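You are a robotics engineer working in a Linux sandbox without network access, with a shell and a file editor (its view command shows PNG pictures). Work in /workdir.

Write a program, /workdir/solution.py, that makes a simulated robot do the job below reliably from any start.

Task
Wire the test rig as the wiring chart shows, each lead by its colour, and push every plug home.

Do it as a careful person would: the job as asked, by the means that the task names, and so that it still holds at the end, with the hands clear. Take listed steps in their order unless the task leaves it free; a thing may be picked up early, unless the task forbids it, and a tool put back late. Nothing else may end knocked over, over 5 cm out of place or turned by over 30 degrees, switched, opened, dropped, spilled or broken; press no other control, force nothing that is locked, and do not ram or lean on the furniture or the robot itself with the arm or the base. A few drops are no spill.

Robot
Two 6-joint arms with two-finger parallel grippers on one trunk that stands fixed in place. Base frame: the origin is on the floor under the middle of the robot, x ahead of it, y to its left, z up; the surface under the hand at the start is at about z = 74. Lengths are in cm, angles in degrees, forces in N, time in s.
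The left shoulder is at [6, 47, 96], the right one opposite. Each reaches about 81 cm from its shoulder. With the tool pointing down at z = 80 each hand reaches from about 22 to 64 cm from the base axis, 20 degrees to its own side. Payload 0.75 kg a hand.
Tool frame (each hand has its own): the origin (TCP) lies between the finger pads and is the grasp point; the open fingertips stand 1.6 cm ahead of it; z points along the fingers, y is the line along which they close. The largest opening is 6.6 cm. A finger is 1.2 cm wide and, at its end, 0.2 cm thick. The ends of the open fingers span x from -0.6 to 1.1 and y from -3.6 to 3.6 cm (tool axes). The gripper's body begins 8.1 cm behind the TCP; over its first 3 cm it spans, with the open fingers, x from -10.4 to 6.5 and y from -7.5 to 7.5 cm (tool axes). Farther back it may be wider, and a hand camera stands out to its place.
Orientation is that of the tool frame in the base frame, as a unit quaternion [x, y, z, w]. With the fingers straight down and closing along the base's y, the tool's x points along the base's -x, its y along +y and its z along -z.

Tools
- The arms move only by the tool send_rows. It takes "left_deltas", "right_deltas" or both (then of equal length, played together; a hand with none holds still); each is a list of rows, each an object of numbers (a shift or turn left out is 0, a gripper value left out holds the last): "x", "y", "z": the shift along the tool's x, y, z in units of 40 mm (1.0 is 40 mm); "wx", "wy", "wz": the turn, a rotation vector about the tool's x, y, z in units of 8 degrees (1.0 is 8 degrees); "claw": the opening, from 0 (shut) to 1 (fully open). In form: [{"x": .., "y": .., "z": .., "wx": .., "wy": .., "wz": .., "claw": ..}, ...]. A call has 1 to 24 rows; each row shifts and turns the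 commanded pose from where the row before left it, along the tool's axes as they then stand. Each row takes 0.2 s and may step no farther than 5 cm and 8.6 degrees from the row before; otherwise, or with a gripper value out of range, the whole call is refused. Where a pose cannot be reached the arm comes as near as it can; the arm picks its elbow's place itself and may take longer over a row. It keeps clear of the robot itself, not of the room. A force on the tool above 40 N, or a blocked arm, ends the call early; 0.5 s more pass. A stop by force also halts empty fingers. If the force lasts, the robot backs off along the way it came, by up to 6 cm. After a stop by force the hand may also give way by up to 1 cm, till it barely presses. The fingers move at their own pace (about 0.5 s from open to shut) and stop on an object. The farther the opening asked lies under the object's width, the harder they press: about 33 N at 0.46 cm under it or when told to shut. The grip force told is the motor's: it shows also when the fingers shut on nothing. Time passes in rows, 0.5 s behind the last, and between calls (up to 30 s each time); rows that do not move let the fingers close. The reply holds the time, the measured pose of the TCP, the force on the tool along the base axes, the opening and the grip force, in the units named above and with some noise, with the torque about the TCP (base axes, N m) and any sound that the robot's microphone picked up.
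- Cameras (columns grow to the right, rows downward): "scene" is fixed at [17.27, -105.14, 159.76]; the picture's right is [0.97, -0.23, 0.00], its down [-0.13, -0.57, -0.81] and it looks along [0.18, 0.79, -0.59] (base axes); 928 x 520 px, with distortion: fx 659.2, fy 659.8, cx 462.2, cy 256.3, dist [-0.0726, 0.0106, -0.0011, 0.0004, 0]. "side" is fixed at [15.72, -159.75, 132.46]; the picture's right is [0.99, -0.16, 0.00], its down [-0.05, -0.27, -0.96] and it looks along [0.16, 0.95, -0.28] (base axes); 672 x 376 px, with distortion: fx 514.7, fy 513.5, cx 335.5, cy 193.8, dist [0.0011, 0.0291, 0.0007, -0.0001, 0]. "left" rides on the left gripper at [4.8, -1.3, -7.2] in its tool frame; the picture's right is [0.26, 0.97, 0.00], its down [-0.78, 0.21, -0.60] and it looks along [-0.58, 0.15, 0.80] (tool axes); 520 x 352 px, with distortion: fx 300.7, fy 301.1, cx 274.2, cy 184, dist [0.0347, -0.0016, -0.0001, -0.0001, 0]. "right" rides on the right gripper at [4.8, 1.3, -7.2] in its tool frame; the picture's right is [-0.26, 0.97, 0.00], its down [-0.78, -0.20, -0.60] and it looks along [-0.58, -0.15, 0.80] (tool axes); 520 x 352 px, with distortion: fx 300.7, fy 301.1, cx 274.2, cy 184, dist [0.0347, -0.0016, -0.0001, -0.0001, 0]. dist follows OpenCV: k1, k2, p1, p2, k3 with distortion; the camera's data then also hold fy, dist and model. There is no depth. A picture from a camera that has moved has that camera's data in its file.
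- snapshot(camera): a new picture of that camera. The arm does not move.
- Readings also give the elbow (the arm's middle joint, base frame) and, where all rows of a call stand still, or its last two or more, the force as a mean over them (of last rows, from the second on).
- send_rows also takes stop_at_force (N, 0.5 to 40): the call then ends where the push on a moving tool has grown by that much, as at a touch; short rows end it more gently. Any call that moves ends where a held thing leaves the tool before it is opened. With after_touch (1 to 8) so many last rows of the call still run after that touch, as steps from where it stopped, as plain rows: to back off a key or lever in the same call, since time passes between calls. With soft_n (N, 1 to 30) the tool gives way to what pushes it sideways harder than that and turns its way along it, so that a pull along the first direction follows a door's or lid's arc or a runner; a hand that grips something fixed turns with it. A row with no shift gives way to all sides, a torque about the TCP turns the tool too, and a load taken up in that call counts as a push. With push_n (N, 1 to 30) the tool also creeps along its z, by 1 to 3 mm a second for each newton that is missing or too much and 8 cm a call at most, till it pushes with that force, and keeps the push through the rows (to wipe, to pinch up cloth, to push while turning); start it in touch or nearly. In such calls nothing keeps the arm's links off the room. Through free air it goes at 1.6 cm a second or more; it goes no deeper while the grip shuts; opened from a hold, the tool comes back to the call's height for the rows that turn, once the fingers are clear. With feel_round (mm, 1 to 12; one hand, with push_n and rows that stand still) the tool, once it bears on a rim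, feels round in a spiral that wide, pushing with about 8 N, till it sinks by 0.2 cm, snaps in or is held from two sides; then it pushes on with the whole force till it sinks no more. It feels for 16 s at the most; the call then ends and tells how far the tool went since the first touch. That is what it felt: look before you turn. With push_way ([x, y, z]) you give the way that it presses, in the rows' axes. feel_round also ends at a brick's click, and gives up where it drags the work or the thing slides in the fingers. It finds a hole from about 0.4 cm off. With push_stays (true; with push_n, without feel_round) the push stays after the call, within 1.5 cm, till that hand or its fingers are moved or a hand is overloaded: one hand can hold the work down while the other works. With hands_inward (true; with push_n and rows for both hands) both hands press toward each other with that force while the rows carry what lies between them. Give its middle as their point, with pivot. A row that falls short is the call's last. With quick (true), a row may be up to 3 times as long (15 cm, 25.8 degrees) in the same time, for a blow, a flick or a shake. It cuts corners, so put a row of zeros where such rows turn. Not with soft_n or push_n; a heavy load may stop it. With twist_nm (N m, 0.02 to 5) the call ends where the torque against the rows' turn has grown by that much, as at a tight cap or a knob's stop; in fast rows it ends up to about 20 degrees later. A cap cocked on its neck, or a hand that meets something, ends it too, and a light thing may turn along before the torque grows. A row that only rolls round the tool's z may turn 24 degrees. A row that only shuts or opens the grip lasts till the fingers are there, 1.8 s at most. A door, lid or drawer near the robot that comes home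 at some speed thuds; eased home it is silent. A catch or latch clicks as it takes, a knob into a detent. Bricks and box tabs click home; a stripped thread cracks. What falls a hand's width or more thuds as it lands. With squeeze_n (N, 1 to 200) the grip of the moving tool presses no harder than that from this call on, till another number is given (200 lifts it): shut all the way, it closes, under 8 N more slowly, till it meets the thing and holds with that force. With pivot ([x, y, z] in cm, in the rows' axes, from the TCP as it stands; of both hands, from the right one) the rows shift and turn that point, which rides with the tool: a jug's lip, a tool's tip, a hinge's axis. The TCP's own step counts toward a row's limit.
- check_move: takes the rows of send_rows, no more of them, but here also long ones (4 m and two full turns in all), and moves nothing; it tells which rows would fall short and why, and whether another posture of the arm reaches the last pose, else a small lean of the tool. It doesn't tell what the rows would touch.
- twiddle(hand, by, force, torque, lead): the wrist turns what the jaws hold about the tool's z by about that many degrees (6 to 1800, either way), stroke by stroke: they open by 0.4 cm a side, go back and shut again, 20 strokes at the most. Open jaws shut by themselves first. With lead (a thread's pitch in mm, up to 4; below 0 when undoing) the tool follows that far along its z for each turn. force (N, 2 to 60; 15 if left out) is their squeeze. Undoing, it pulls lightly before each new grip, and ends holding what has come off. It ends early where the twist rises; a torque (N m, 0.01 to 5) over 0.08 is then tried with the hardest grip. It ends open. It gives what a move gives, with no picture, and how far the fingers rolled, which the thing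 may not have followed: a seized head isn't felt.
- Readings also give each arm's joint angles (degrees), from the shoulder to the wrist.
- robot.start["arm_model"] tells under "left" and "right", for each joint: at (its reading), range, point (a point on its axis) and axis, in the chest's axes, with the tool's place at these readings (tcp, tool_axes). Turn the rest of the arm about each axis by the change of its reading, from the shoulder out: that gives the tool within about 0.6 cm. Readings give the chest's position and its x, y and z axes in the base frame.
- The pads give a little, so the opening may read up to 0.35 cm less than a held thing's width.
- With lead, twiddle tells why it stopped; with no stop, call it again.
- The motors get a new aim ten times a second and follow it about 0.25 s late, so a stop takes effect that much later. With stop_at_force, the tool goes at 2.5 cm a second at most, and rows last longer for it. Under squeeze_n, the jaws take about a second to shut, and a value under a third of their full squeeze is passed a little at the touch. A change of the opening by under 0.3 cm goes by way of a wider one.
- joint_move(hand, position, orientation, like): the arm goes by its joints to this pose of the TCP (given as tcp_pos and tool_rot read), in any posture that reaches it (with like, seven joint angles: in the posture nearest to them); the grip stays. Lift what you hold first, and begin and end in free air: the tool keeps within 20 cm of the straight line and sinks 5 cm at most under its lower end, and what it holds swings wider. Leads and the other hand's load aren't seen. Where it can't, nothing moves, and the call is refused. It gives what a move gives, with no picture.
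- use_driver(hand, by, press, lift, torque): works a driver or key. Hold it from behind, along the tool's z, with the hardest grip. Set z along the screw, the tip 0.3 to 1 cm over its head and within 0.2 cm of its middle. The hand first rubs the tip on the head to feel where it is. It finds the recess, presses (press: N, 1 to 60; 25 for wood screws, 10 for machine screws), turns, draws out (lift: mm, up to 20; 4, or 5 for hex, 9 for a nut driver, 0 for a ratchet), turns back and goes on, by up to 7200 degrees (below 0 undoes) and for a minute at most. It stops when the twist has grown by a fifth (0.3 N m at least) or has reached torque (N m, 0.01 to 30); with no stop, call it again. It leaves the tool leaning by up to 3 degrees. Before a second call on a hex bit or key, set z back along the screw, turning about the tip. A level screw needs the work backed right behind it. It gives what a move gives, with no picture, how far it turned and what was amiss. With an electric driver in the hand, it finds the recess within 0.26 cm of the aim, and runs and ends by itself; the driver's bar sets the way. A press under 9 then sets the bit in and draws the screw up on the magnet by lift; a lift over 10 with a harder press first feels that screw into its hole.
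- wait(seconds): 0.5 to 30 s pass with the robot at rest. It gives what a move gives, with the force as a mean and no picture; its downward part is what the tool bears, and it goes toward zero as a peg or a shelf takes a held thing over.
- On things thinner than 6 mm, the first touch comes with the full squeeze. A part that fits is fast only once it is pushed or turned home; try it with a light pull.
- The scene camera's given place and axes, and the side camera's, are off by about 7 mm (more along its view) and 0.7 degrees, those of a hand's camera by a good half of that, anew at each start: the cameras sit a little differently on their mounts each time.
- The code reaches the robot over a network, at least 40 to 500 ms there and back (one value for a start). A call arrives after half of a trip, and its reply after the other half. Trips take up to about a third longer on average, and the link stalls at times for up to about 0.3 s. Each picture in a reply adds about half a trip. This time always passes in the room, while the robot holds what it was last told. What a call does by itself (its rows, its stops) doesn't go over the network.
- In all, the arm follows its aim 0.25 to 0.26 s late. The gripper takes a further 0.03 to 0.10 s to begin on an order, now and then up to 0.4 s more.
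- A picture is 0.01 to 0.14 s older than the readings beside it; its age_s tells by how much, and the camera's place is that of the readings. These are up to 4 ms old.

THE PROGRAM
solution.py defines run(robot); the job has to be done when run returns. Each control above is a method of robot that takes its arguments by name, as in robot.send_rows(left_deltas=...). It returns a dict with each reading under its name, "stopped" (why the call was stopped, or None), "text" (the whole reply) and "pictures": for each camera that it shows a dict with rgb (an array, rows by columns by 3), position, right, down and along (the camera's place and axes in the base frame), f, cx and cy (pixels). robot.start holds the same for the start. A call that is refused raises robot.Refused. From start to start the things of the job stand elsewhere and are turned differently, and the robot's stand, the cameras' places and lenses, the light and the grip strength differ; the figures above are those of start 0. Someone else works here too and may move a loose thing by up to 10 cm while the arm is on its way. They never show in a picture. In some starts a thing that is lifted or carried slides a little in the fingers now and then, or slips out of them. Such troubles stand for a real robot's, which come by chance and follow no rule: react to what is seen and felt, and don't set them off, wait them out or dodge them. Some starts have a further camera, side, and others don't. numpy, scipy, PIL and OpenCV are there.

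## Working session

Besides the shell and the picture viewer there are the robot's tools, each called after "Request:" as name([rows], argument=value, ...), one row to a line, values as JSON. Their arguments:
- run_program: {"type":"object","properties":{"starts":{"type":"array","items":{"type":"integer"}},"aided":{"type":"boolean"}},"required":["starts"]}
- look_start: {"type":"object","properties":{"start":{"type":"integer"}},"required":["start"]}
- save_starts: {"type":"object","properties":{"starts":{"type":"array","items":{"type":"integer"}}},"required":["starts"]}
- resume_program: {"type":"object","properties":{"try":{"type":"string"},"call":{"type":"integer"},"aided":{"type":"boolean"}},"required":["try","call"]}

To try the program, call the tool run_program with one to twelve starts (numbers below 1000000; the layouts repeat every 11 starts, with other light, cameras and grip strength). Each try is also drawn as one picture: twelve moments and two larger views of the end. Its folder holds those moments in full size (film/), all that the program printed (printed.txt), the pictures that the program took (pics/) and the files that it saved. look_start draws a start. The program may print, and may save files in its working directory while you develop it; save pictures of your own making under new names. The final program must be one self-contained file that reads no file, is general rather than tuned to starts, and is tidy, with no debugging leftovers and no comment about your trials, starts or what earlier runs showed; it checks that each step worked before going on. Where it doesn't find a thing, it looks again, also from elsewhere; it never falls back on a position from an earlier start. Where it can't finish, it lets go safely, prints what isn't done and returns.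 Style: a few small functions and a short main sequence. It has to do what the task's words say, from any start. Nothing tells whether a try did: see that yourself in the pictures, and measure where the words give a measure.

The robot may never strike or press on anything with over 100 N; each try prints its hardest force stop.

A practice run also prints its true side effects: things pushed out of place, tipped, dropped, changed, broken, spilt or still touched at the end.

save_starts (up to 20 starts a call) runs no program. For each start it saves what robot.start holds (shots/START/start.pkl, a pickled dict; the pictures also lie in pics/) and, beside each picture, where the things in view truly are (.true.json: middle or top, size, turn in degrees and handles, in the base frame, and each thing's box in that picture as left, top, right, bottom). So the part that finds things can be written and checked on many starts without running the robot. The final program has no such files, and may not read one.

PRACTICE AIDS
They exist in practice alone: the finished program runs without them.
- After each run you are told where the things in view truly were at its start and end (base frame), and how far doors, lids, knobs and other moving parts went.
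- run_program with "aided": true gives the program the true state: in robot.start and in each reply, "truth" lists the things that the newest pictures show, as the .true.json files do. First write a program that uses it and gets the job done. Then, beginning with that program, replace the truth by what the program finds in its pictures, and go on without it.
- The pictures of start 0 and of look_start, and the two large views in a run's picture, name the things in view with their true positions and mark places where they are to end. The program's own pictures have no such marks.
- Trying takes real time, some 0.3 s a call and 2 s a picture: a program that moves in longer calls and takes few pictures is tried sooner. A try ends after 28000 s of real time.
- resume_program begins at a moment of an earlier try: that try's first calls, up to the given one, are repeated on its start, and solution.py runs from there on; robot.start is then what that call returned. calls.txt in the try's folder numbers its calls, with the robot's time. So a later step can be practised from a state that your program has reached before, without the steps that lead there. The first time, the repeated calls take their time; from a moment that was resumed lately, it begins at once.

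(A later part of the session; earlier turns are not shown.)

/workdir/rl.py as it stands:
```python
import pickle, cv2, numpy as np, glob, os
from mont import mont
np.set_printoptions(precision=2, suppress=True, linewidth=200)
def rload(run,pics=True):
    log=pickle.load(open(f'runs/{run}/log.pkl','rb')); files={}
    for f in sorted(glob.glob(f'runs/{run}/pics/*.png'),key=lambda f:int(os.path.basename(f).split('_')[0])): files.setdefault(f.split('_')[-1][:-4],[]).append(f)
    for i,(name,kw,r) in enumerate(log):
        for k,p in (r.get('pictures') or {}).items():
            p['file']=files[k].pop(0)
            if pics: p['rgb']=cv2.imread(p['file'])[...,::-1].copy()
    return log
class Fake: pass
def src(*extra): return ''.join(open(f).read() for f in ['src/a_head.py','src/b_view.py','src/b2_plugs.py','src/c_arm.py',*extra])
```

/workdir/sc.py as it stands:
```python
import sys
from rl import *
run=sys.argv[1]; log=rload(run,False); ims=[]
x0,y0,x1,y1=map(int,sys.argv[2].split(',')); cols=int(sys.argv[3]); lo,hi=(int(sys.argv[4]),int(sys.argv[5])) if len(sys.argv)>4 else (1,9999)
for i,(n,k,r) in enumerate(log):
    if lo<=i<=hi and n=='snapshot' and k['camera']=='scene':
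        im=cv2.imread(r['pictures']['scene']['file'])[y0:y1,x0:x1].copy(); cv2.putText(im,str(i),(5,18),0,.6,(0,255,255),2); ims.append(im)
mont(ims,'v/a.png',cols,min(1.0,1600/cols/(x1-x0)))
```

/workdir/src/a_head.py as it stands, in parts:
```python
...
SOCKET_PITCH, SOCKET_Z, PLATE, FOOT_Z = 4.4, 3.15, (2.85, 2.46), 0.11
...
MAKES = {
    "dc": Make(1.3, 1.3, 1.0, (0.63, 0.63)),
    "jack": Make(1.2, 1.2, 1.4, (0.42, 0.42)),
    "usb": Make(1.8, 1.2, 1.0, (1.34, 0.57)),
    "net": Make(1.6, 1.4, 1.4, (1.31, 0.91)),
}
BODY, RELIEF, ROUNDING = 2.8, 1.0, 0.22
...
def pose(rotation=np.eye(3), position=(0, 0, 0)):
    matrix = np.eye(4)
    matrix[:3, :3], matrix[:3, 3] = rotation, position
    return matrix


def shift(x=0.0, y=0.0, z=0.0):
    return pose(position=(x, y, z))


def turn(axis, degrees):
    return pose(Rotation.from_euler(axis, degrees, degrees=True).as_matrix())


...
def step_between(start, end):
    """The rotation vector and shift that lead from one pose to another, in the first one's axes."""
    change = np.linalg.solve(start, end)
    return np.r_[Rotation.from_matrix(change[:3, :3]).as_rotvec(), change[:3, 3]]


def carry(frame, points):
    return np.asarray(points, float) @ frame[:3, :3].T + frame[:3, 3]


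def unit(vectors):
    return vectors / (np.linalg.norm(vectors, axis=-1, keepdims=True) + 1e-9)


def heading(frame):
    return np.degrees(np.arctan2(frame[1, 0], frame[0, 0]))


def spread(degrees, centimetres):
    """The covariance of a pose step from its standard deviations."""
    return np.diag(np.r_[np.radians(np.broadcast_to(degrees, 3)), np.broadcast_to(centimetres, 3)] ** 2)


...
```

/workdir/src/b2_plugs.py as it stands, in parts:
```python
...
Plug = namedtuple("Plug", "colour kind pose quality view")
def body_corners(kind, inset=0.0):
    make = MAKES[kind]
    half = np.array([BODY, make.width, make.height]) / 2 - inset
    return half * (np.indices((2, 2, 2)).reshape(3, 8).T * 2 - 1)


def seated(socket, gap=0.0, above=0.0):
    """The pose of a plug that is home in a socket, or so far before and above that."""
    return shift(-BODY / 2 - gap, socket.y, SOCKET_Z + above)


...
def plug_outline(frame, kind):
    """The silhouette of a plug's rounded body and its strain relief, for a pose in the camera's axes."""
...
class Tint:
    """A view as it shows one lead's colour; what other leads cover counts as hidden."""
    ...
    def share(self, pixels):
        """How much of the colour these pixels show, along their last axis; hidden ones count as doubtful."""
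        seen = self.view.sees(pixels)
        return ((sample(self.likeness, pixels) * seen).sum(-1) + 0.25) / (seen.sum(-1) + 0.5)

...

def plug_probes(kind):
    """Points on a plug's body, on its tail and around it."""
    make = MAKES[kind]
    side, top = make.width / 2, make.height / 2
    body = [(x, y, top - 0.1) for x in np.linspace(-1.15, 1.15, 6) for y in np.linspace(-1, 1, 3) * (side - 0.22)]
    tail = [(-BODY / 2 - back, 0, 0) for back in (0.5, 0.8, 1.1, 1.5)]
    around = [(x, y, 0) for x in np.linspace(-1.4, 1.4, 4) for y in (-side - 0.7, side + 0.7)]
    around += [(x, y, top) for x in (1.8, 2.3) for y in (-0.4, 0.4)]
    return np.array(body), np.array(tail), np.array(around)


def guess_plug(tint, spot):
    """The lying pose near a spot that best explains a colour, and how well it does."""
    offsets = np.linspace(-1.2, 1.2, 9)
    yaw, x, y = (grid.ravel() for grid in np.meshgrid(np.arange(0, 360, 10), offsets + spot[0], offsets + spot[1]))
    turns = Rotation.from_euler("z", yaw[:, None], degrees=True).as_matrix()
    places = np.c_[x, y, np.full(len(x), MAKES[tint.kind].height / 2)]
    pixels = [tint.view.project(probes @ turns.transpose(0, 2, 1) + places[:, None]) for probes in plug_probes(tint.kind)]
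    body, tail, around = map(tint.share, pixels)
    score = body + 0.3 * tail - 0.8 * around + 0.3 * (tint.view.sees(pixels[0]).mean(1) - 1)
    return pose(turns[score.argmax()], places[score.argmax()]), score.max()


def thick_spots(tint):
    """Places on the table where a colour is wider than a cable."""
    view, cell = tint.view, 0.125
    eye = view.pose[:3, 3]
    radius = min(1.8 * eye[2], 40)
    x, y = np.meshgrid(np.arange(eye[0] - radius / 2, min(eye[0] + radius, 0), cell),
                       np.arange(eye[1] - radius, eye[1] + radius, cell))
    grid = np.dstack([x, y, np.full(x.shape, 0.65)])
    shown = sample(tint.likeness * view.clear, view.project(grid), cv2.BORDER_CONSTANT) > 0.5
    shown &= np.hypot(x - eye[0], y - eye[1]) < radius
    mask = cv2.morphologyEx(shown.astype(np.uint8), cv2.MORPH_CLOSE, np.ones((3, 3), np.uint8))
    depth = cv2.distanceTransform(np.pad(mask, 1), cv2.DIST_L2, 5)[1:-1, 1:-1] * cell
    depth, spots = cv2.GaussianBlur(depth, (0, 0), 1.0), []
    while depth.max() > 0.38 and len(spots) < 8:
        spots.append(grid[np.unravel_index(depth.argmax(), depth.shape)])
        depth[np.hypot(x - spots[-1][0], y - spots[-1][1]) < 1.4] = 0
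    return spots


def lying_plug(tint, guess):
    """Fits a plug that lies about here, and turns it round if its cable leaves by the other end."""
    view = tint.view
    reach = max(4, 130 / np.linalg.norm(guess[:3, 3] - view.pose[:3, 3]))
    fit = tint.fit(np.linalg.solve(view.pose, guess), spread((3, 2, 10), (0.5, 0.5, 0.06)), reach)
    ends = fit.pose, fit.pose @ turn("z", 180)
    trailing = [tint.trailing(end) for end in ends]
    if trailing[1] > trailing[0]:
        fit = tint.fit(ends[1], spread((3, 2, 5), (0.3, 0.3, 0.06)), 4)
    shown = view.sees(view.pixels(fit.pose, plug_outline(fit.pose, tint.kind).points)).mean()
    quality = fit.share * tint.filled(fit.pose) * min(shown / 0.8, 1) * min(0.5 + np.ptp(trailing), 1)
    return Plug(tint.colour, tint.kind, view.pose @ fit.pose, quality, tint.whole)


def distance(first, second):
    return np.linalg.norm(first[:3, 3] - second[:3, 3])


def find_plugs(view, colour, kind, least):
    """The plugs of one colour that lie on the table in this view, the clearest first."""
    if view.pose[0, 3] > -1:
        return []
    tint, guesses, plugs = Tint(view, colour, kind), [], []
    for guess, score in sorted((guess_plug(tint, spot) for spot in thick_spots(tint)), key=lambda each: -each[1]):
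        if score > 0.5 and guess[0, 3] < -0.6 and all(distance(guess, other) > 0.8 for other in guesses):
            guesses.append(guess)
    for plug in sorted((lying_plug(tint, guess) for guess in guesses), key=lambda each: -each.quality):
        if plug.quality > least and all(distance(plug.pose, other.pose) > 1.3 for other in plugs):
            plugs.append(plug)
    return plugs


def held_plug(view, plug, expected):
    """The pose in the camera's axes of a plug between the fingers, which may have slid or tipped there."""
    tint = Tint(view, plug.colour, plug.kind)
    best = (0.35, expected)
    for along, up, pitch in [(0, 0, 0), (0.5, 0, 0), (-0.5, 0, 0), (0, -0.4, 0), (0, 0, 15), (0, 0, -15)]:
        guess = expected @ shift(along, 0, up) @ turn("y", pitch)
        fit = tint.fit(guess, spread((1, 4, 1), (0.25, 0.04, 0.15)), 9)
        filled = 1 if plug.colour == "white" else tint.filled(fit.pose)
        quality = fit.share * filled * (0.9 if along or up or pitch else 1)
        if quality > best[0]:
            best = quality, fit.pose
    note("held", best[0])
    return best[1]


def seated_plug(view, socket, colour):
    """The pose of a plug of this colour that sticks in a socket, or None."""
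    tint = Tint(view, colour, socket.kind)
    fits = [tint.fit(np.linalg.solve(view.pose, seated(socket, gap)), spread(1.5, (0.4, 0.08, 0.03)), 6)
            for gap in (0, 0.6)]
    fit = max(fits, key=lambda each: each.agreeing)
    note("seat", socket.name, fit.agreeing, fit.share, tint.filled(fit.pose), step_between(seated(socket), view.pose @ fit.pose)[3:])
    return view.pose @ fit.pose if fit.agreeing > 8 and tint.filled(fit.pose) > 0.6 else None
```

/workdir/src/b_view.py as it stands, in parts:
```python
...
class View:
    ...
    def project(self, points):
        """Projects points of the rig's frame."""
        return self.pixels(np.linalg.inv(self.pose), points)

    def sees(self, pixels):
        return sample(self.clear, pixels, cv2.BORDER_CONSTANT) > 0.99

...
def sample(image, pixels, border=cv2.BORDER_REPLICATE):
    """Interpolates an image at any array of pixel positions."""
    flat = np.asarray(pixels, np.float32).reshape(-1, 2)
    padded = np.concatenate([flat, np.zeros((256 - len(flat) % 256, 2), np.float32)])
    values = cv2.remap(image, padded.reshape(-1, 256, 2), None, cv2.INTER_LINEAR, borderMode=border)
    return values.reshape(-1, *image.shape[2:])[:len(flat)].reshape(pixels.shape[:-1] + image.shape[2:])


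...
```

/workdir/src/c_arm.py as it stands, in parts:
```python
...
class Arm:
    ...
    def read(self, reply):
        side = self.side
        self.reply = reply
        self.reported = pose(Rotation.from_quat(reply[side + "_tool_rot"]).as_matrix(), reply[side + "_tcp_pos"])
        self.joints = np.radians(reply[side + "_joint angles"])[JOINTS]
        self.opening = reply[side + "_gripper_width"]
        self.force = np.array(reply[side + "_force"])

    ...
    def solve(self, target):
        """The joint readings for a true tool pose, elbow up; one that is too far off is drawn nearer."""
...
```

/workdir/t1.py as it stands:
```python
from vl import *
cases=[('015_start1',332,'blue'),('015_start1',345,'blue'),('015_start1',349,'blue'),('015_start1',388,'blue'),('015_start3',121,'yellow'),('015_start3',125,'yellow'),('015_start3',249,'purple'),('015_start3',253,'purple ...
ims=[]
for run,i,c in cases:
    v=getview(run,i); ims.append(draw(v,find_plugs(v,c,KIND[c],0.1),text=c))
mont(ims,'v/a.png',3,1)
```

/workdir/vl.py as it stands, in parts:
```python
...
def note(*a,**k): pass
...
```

View /workdir/v/a.png

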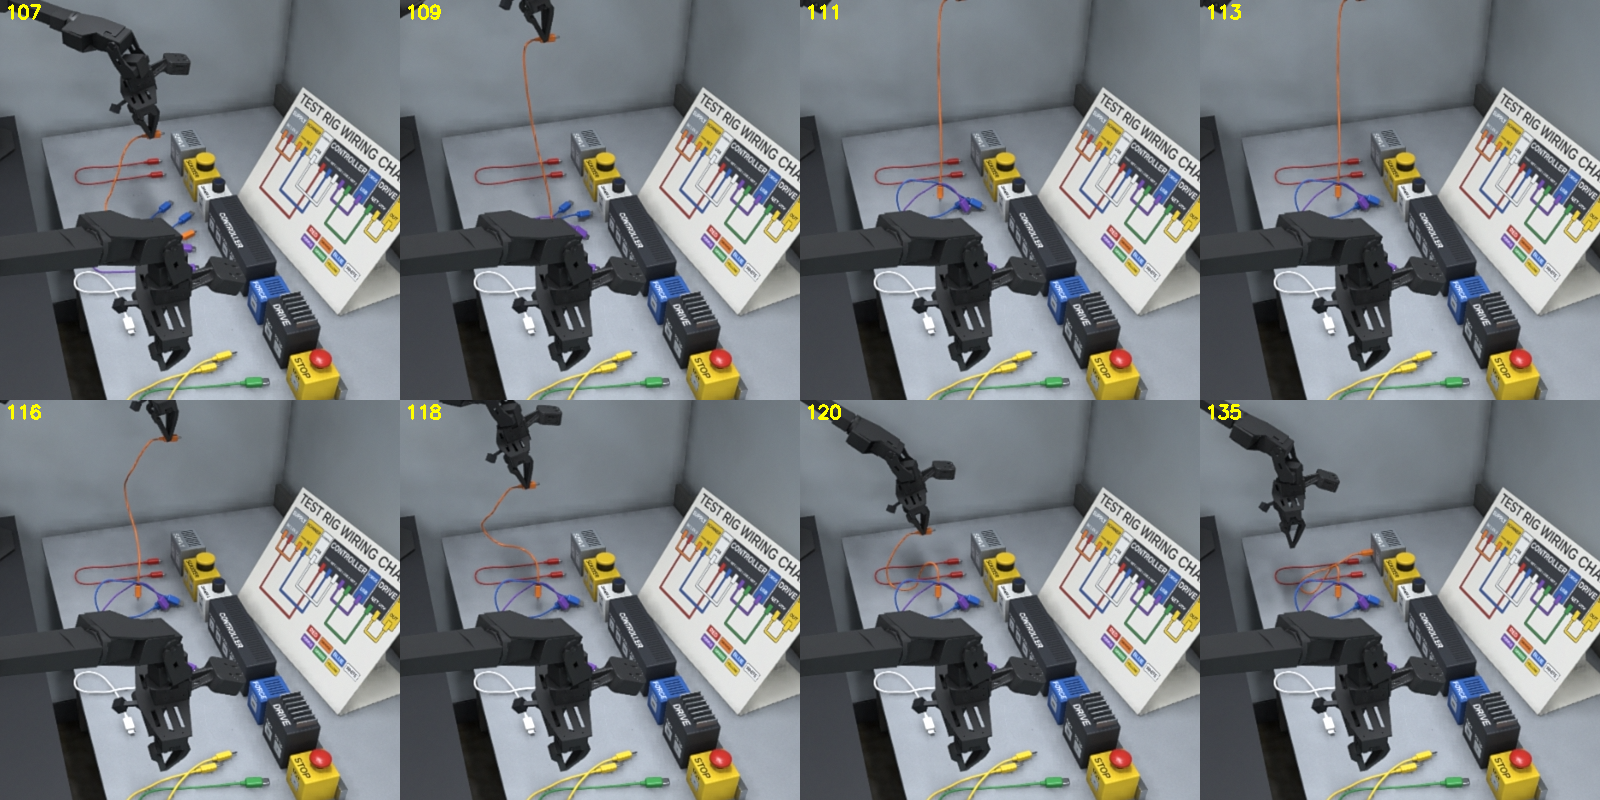

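```bash
cd /workdir && cp -r src src_015
python - <<'E'
import re
s=open('src/b2_plugs.py').read()
a=s.index('def plug_probes'); b=s.index('def thick_spots')
s=s[:a]+'''def plug_probes(kind):
    """Points on a plug's body, on its tail, off its ends and along each of its sides."""
    make = MAKES[kind]
    side, top = make.width / 2, make.height / 2
    body = [(x, y, top - 0.1) for x in np.linspace(-1.15, 1.15, 6) for y in np.linspace(-1, 1, 3) * (side - 0.22)]
    tail = [(-BODY / 2 - back, 0, -0.05 * back) for back in (0.5, 0.8, 1.1, 1.5, 2.0, 2.5)]
    ends = [(x, y, top) for x in (1.8, 2.3) for y in (-0.4, 0.4)] + [(x, y, 0) for x in (-2.2, -2.7) for y in (-0.7, 0.7)]
    sides = [[(x, y, 0) for x in np.linspace(-1.4, 1.4, 4)] for y in (-side - 0.7, side + 0.7)]
    return [np.array(points) for points in (body, tail, ends, *sides)]


def guess_plugs(tint, spot):
    """Lying poses near a spot that explain a colour well, each with how well it does."""
    offsets = np.linspace(-1.2, 1.2, 11)
    yaw, x, y = (grid.ravel() for grid in np.meshgrid(np.arange(0, 360, 8), offsets + spot[0], offsets + spot[1]))
    turns = Rotation.from_euler("z", yaw[:, None], degrees=True).as_matrix()
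    places = np.c_[x, y, np.full(len(x), MAKES[tint.kind].height / 2)]
    pixels = [tint.view.project(probes @ turns.transpose(0, 2, 1) + places[:, None]) for probes in plug_probes(tint.kind)]
    body, tail, ends, *sides = map(tint.share, pixels)
    score = body + 0.5 * tail - 0.6 * ends - 0.5 * np.min(sides, 0) - 0.1 * np.max(sides, 0)
    score += 0.3 * (tint.view.sees(pixels[0]).mean(1) - 1)
    apart = np.linalg.norm(places - places[score.argmax()], axis=1) > 1.1
    return [(pose(turns[best], places[best]), score[best]) for best in (score.argmax(), (score * apart).argmax())]


'''+s[b:]
a=s.index('def lying_plug'); b=s.index('def distance')
s=s[:a]+'''def likelihood(tint, fit):
    """How well a fitted plug matches the picture (0 to 1); a side that touches its twin shows no edge."""
    outline = plug_outline(fit.pose, tint.kind)
    shown = tint.view.sees(tint.view.pixels(fit.pose, outline.points))
    merged = sample(tint.likeness, tint.view.pixels(fit.pose, outline.points + 0.25 * outline.outward)) > 0.6
    edges = min(fit.share / (1 - min(0.7 * (merged & shown).sum() / max(shown.sum(), 1), 0.25)), 1)
    return edges * min(shown.mean() / 0.8, 1)


def lying_plug(tint, guess):
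    """Fits a plug that lies about here, and turns it round if its cable leaves by the other end."""
    view = tint.view
    reach = max(4, 100 / np.linalg.norm(guess[:3, 3] - view.pose[:3, 3]))
    fit = tint.fit(np.linalg.solve(view.pose, guess), spread((3, 2, 8), (0.4, 0.4, 0.06)), reach)
    ends = fit.pose, fit.pose @ turn("z", 180)
    trailing = [tint.trailing(end) for end in ends]
    if trailing[1] > trailing[0]:
        fit = tint.fit(ends[1], spread((3, 2, 5), (0.3, 0.3, 0.06)), 4)
    quality = likelihood(tint, fit) * tint.filled(fit.pose) * min(0.5 + np.ptp(trailing), 1)
    return Plug(tint.colour, tint.kind, view.pose @ fit.pose, quality, tint.whole)


'''+s[b:]
a=s.index('def find_plugs'); b=s.index('def held_plug')
s=s[:a]+'''def find_plugs(view, colour, kind, least):
    """The plugs of one colour that lie on the table in this view, the clearest first."""
    if view.pose[0, 3] > -1:
        return []
    tint, guesses, plugs = Tint(view, colour, kind), [], []
    scored = [each for spot in thick_spots(tint) for each in guess_plugs(tint, spot)]
    for guess, score in sorted(scored, key=lambda each: -each[1]):
        if score > 0.65 and guess[0, 3] < -0.6 and all(distance(guess, other) > 0.8 for other in guesses):
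            guesses.append(guess)
    for plug in sorted((lying_plug(tint, guess) for guess in guesses), key=lambda each: -each.quality):
        if plug.quality > least and not any(overlap(plug, other) for other in plugs):
            plugs.append(plug)
    return plugs


def overlap(plug, other):
    x, y, _ = abs(np.linalg.solve(plug.pose, other.pose)[:3, 3])
    return x < BODY - 0.3 and y < 0.8 * MAKES[plug.kind].width


def plug_in_depth(view, plug):
    """The true pose of a plug that was taken to lie flat, from a second view; None if that doesn't show it."""
    tint, sight = Tint(view, plug.colour, plug.kind), plug.view.pose[:3, 3] - plug.pose[:3, 3]
    flat = shift(*plug.pose[:3, 3]) @ turn("z", heading(plug.pose))
    best = (0.4, None)
    for height, pitch in [(0, 0)] + [(height, pitch) for height in np.arange(0.4, 3.7, 0.5) for pitch in (0, 20, -20)]:
        guess = np.linalg.solve(view.pose, shift(*sight * height / sight[2]) @ flat @ turn("y", pitch))
        fit = tint.fit(guess, spread((12, 10, 8), 0.25) if height else spread((4, 4, 6), (0.25, 0.25, 0.06)), 7)
        filled = 1 if plug.colour == "white" else tint.filled(fit.pose)
        quality = likelihood(tint, fit) * filled * (0.8 if height else 1)
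        if quality > best[0]:
            best = quality, view.pose @ fit.pose
    note("depth", best[0], best[1] is not None and step_between(flat, best[1]) * (57, 57, 57, 1, 1, 1))
    return best[1]


'''+s[b:]
a=s.index('def seated_plug')
s=s[:a]+'''def socket_state(view, socket, colour):
    """Whether a plug is "home" in its socket, "proud" of it or "gone"; None if this view doesn't tell."""
    tint, home = Tint(view, colour, socket.kind), np.linalg.solve(view.pose, seated(socket))
    hole = view.project([(0, socket.y + y, SOCKET_Z + z) for y in (-0.1, 0.1) for z in (-0.1, 0.1)])
    body = view.pixels(home, body_corners(socket.kind))
    sight = unit(np.linalg.inv(home)[:3, 3])
    if not (tint.view.sees(hole).all() and view.sees(body).all()) or home[2, 3] > 27 or sight[0] > -0.25 or sight[2] < 0.25:
        return None
    plate = view.project([(0, socket.y + y, SOCKET_Z + 0.9) for y in (-1.15, 1.15)])
    if tint.share(hole) < 0.3 and sample(view.rgb, hole).mean() < 0.6 * sample(view.rgb, plate).mean():
        return "gone"
    fits = [tint.fit(home @ shift(-gap), spread((1.5, 4, 4), (0.3, 0.1, 0.03)), 6) for gap in (0, 0.6)]
    fit = max(fits, key=lambda each: each.agreeing - 0.1 * (each is fits[1]) * each.agreeing)
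    front = carry(view.pose @ fit.pose, (BODY / 2, 0, 0))
    note("seat", socket.name, fit.agreeing, fit.share, tint.filled(fit.pose), front - (0, socket.y, SOCKET_Z), heading(view.pose @ fit.pose), home[2, 3])
    if fit.share < 0.5 or fit.agreeing < 15:
        return None
    return "home" if front[0] > -0.3 and abs(heading(view.pose @ fit.pose)) < 9 else "proud"
'''
open('src/b2_plugs.py','w').write(s)
E
time python t1.py
```

```text
real	0m4.878s
user	0m3.825s
sys	0m0.247s
```

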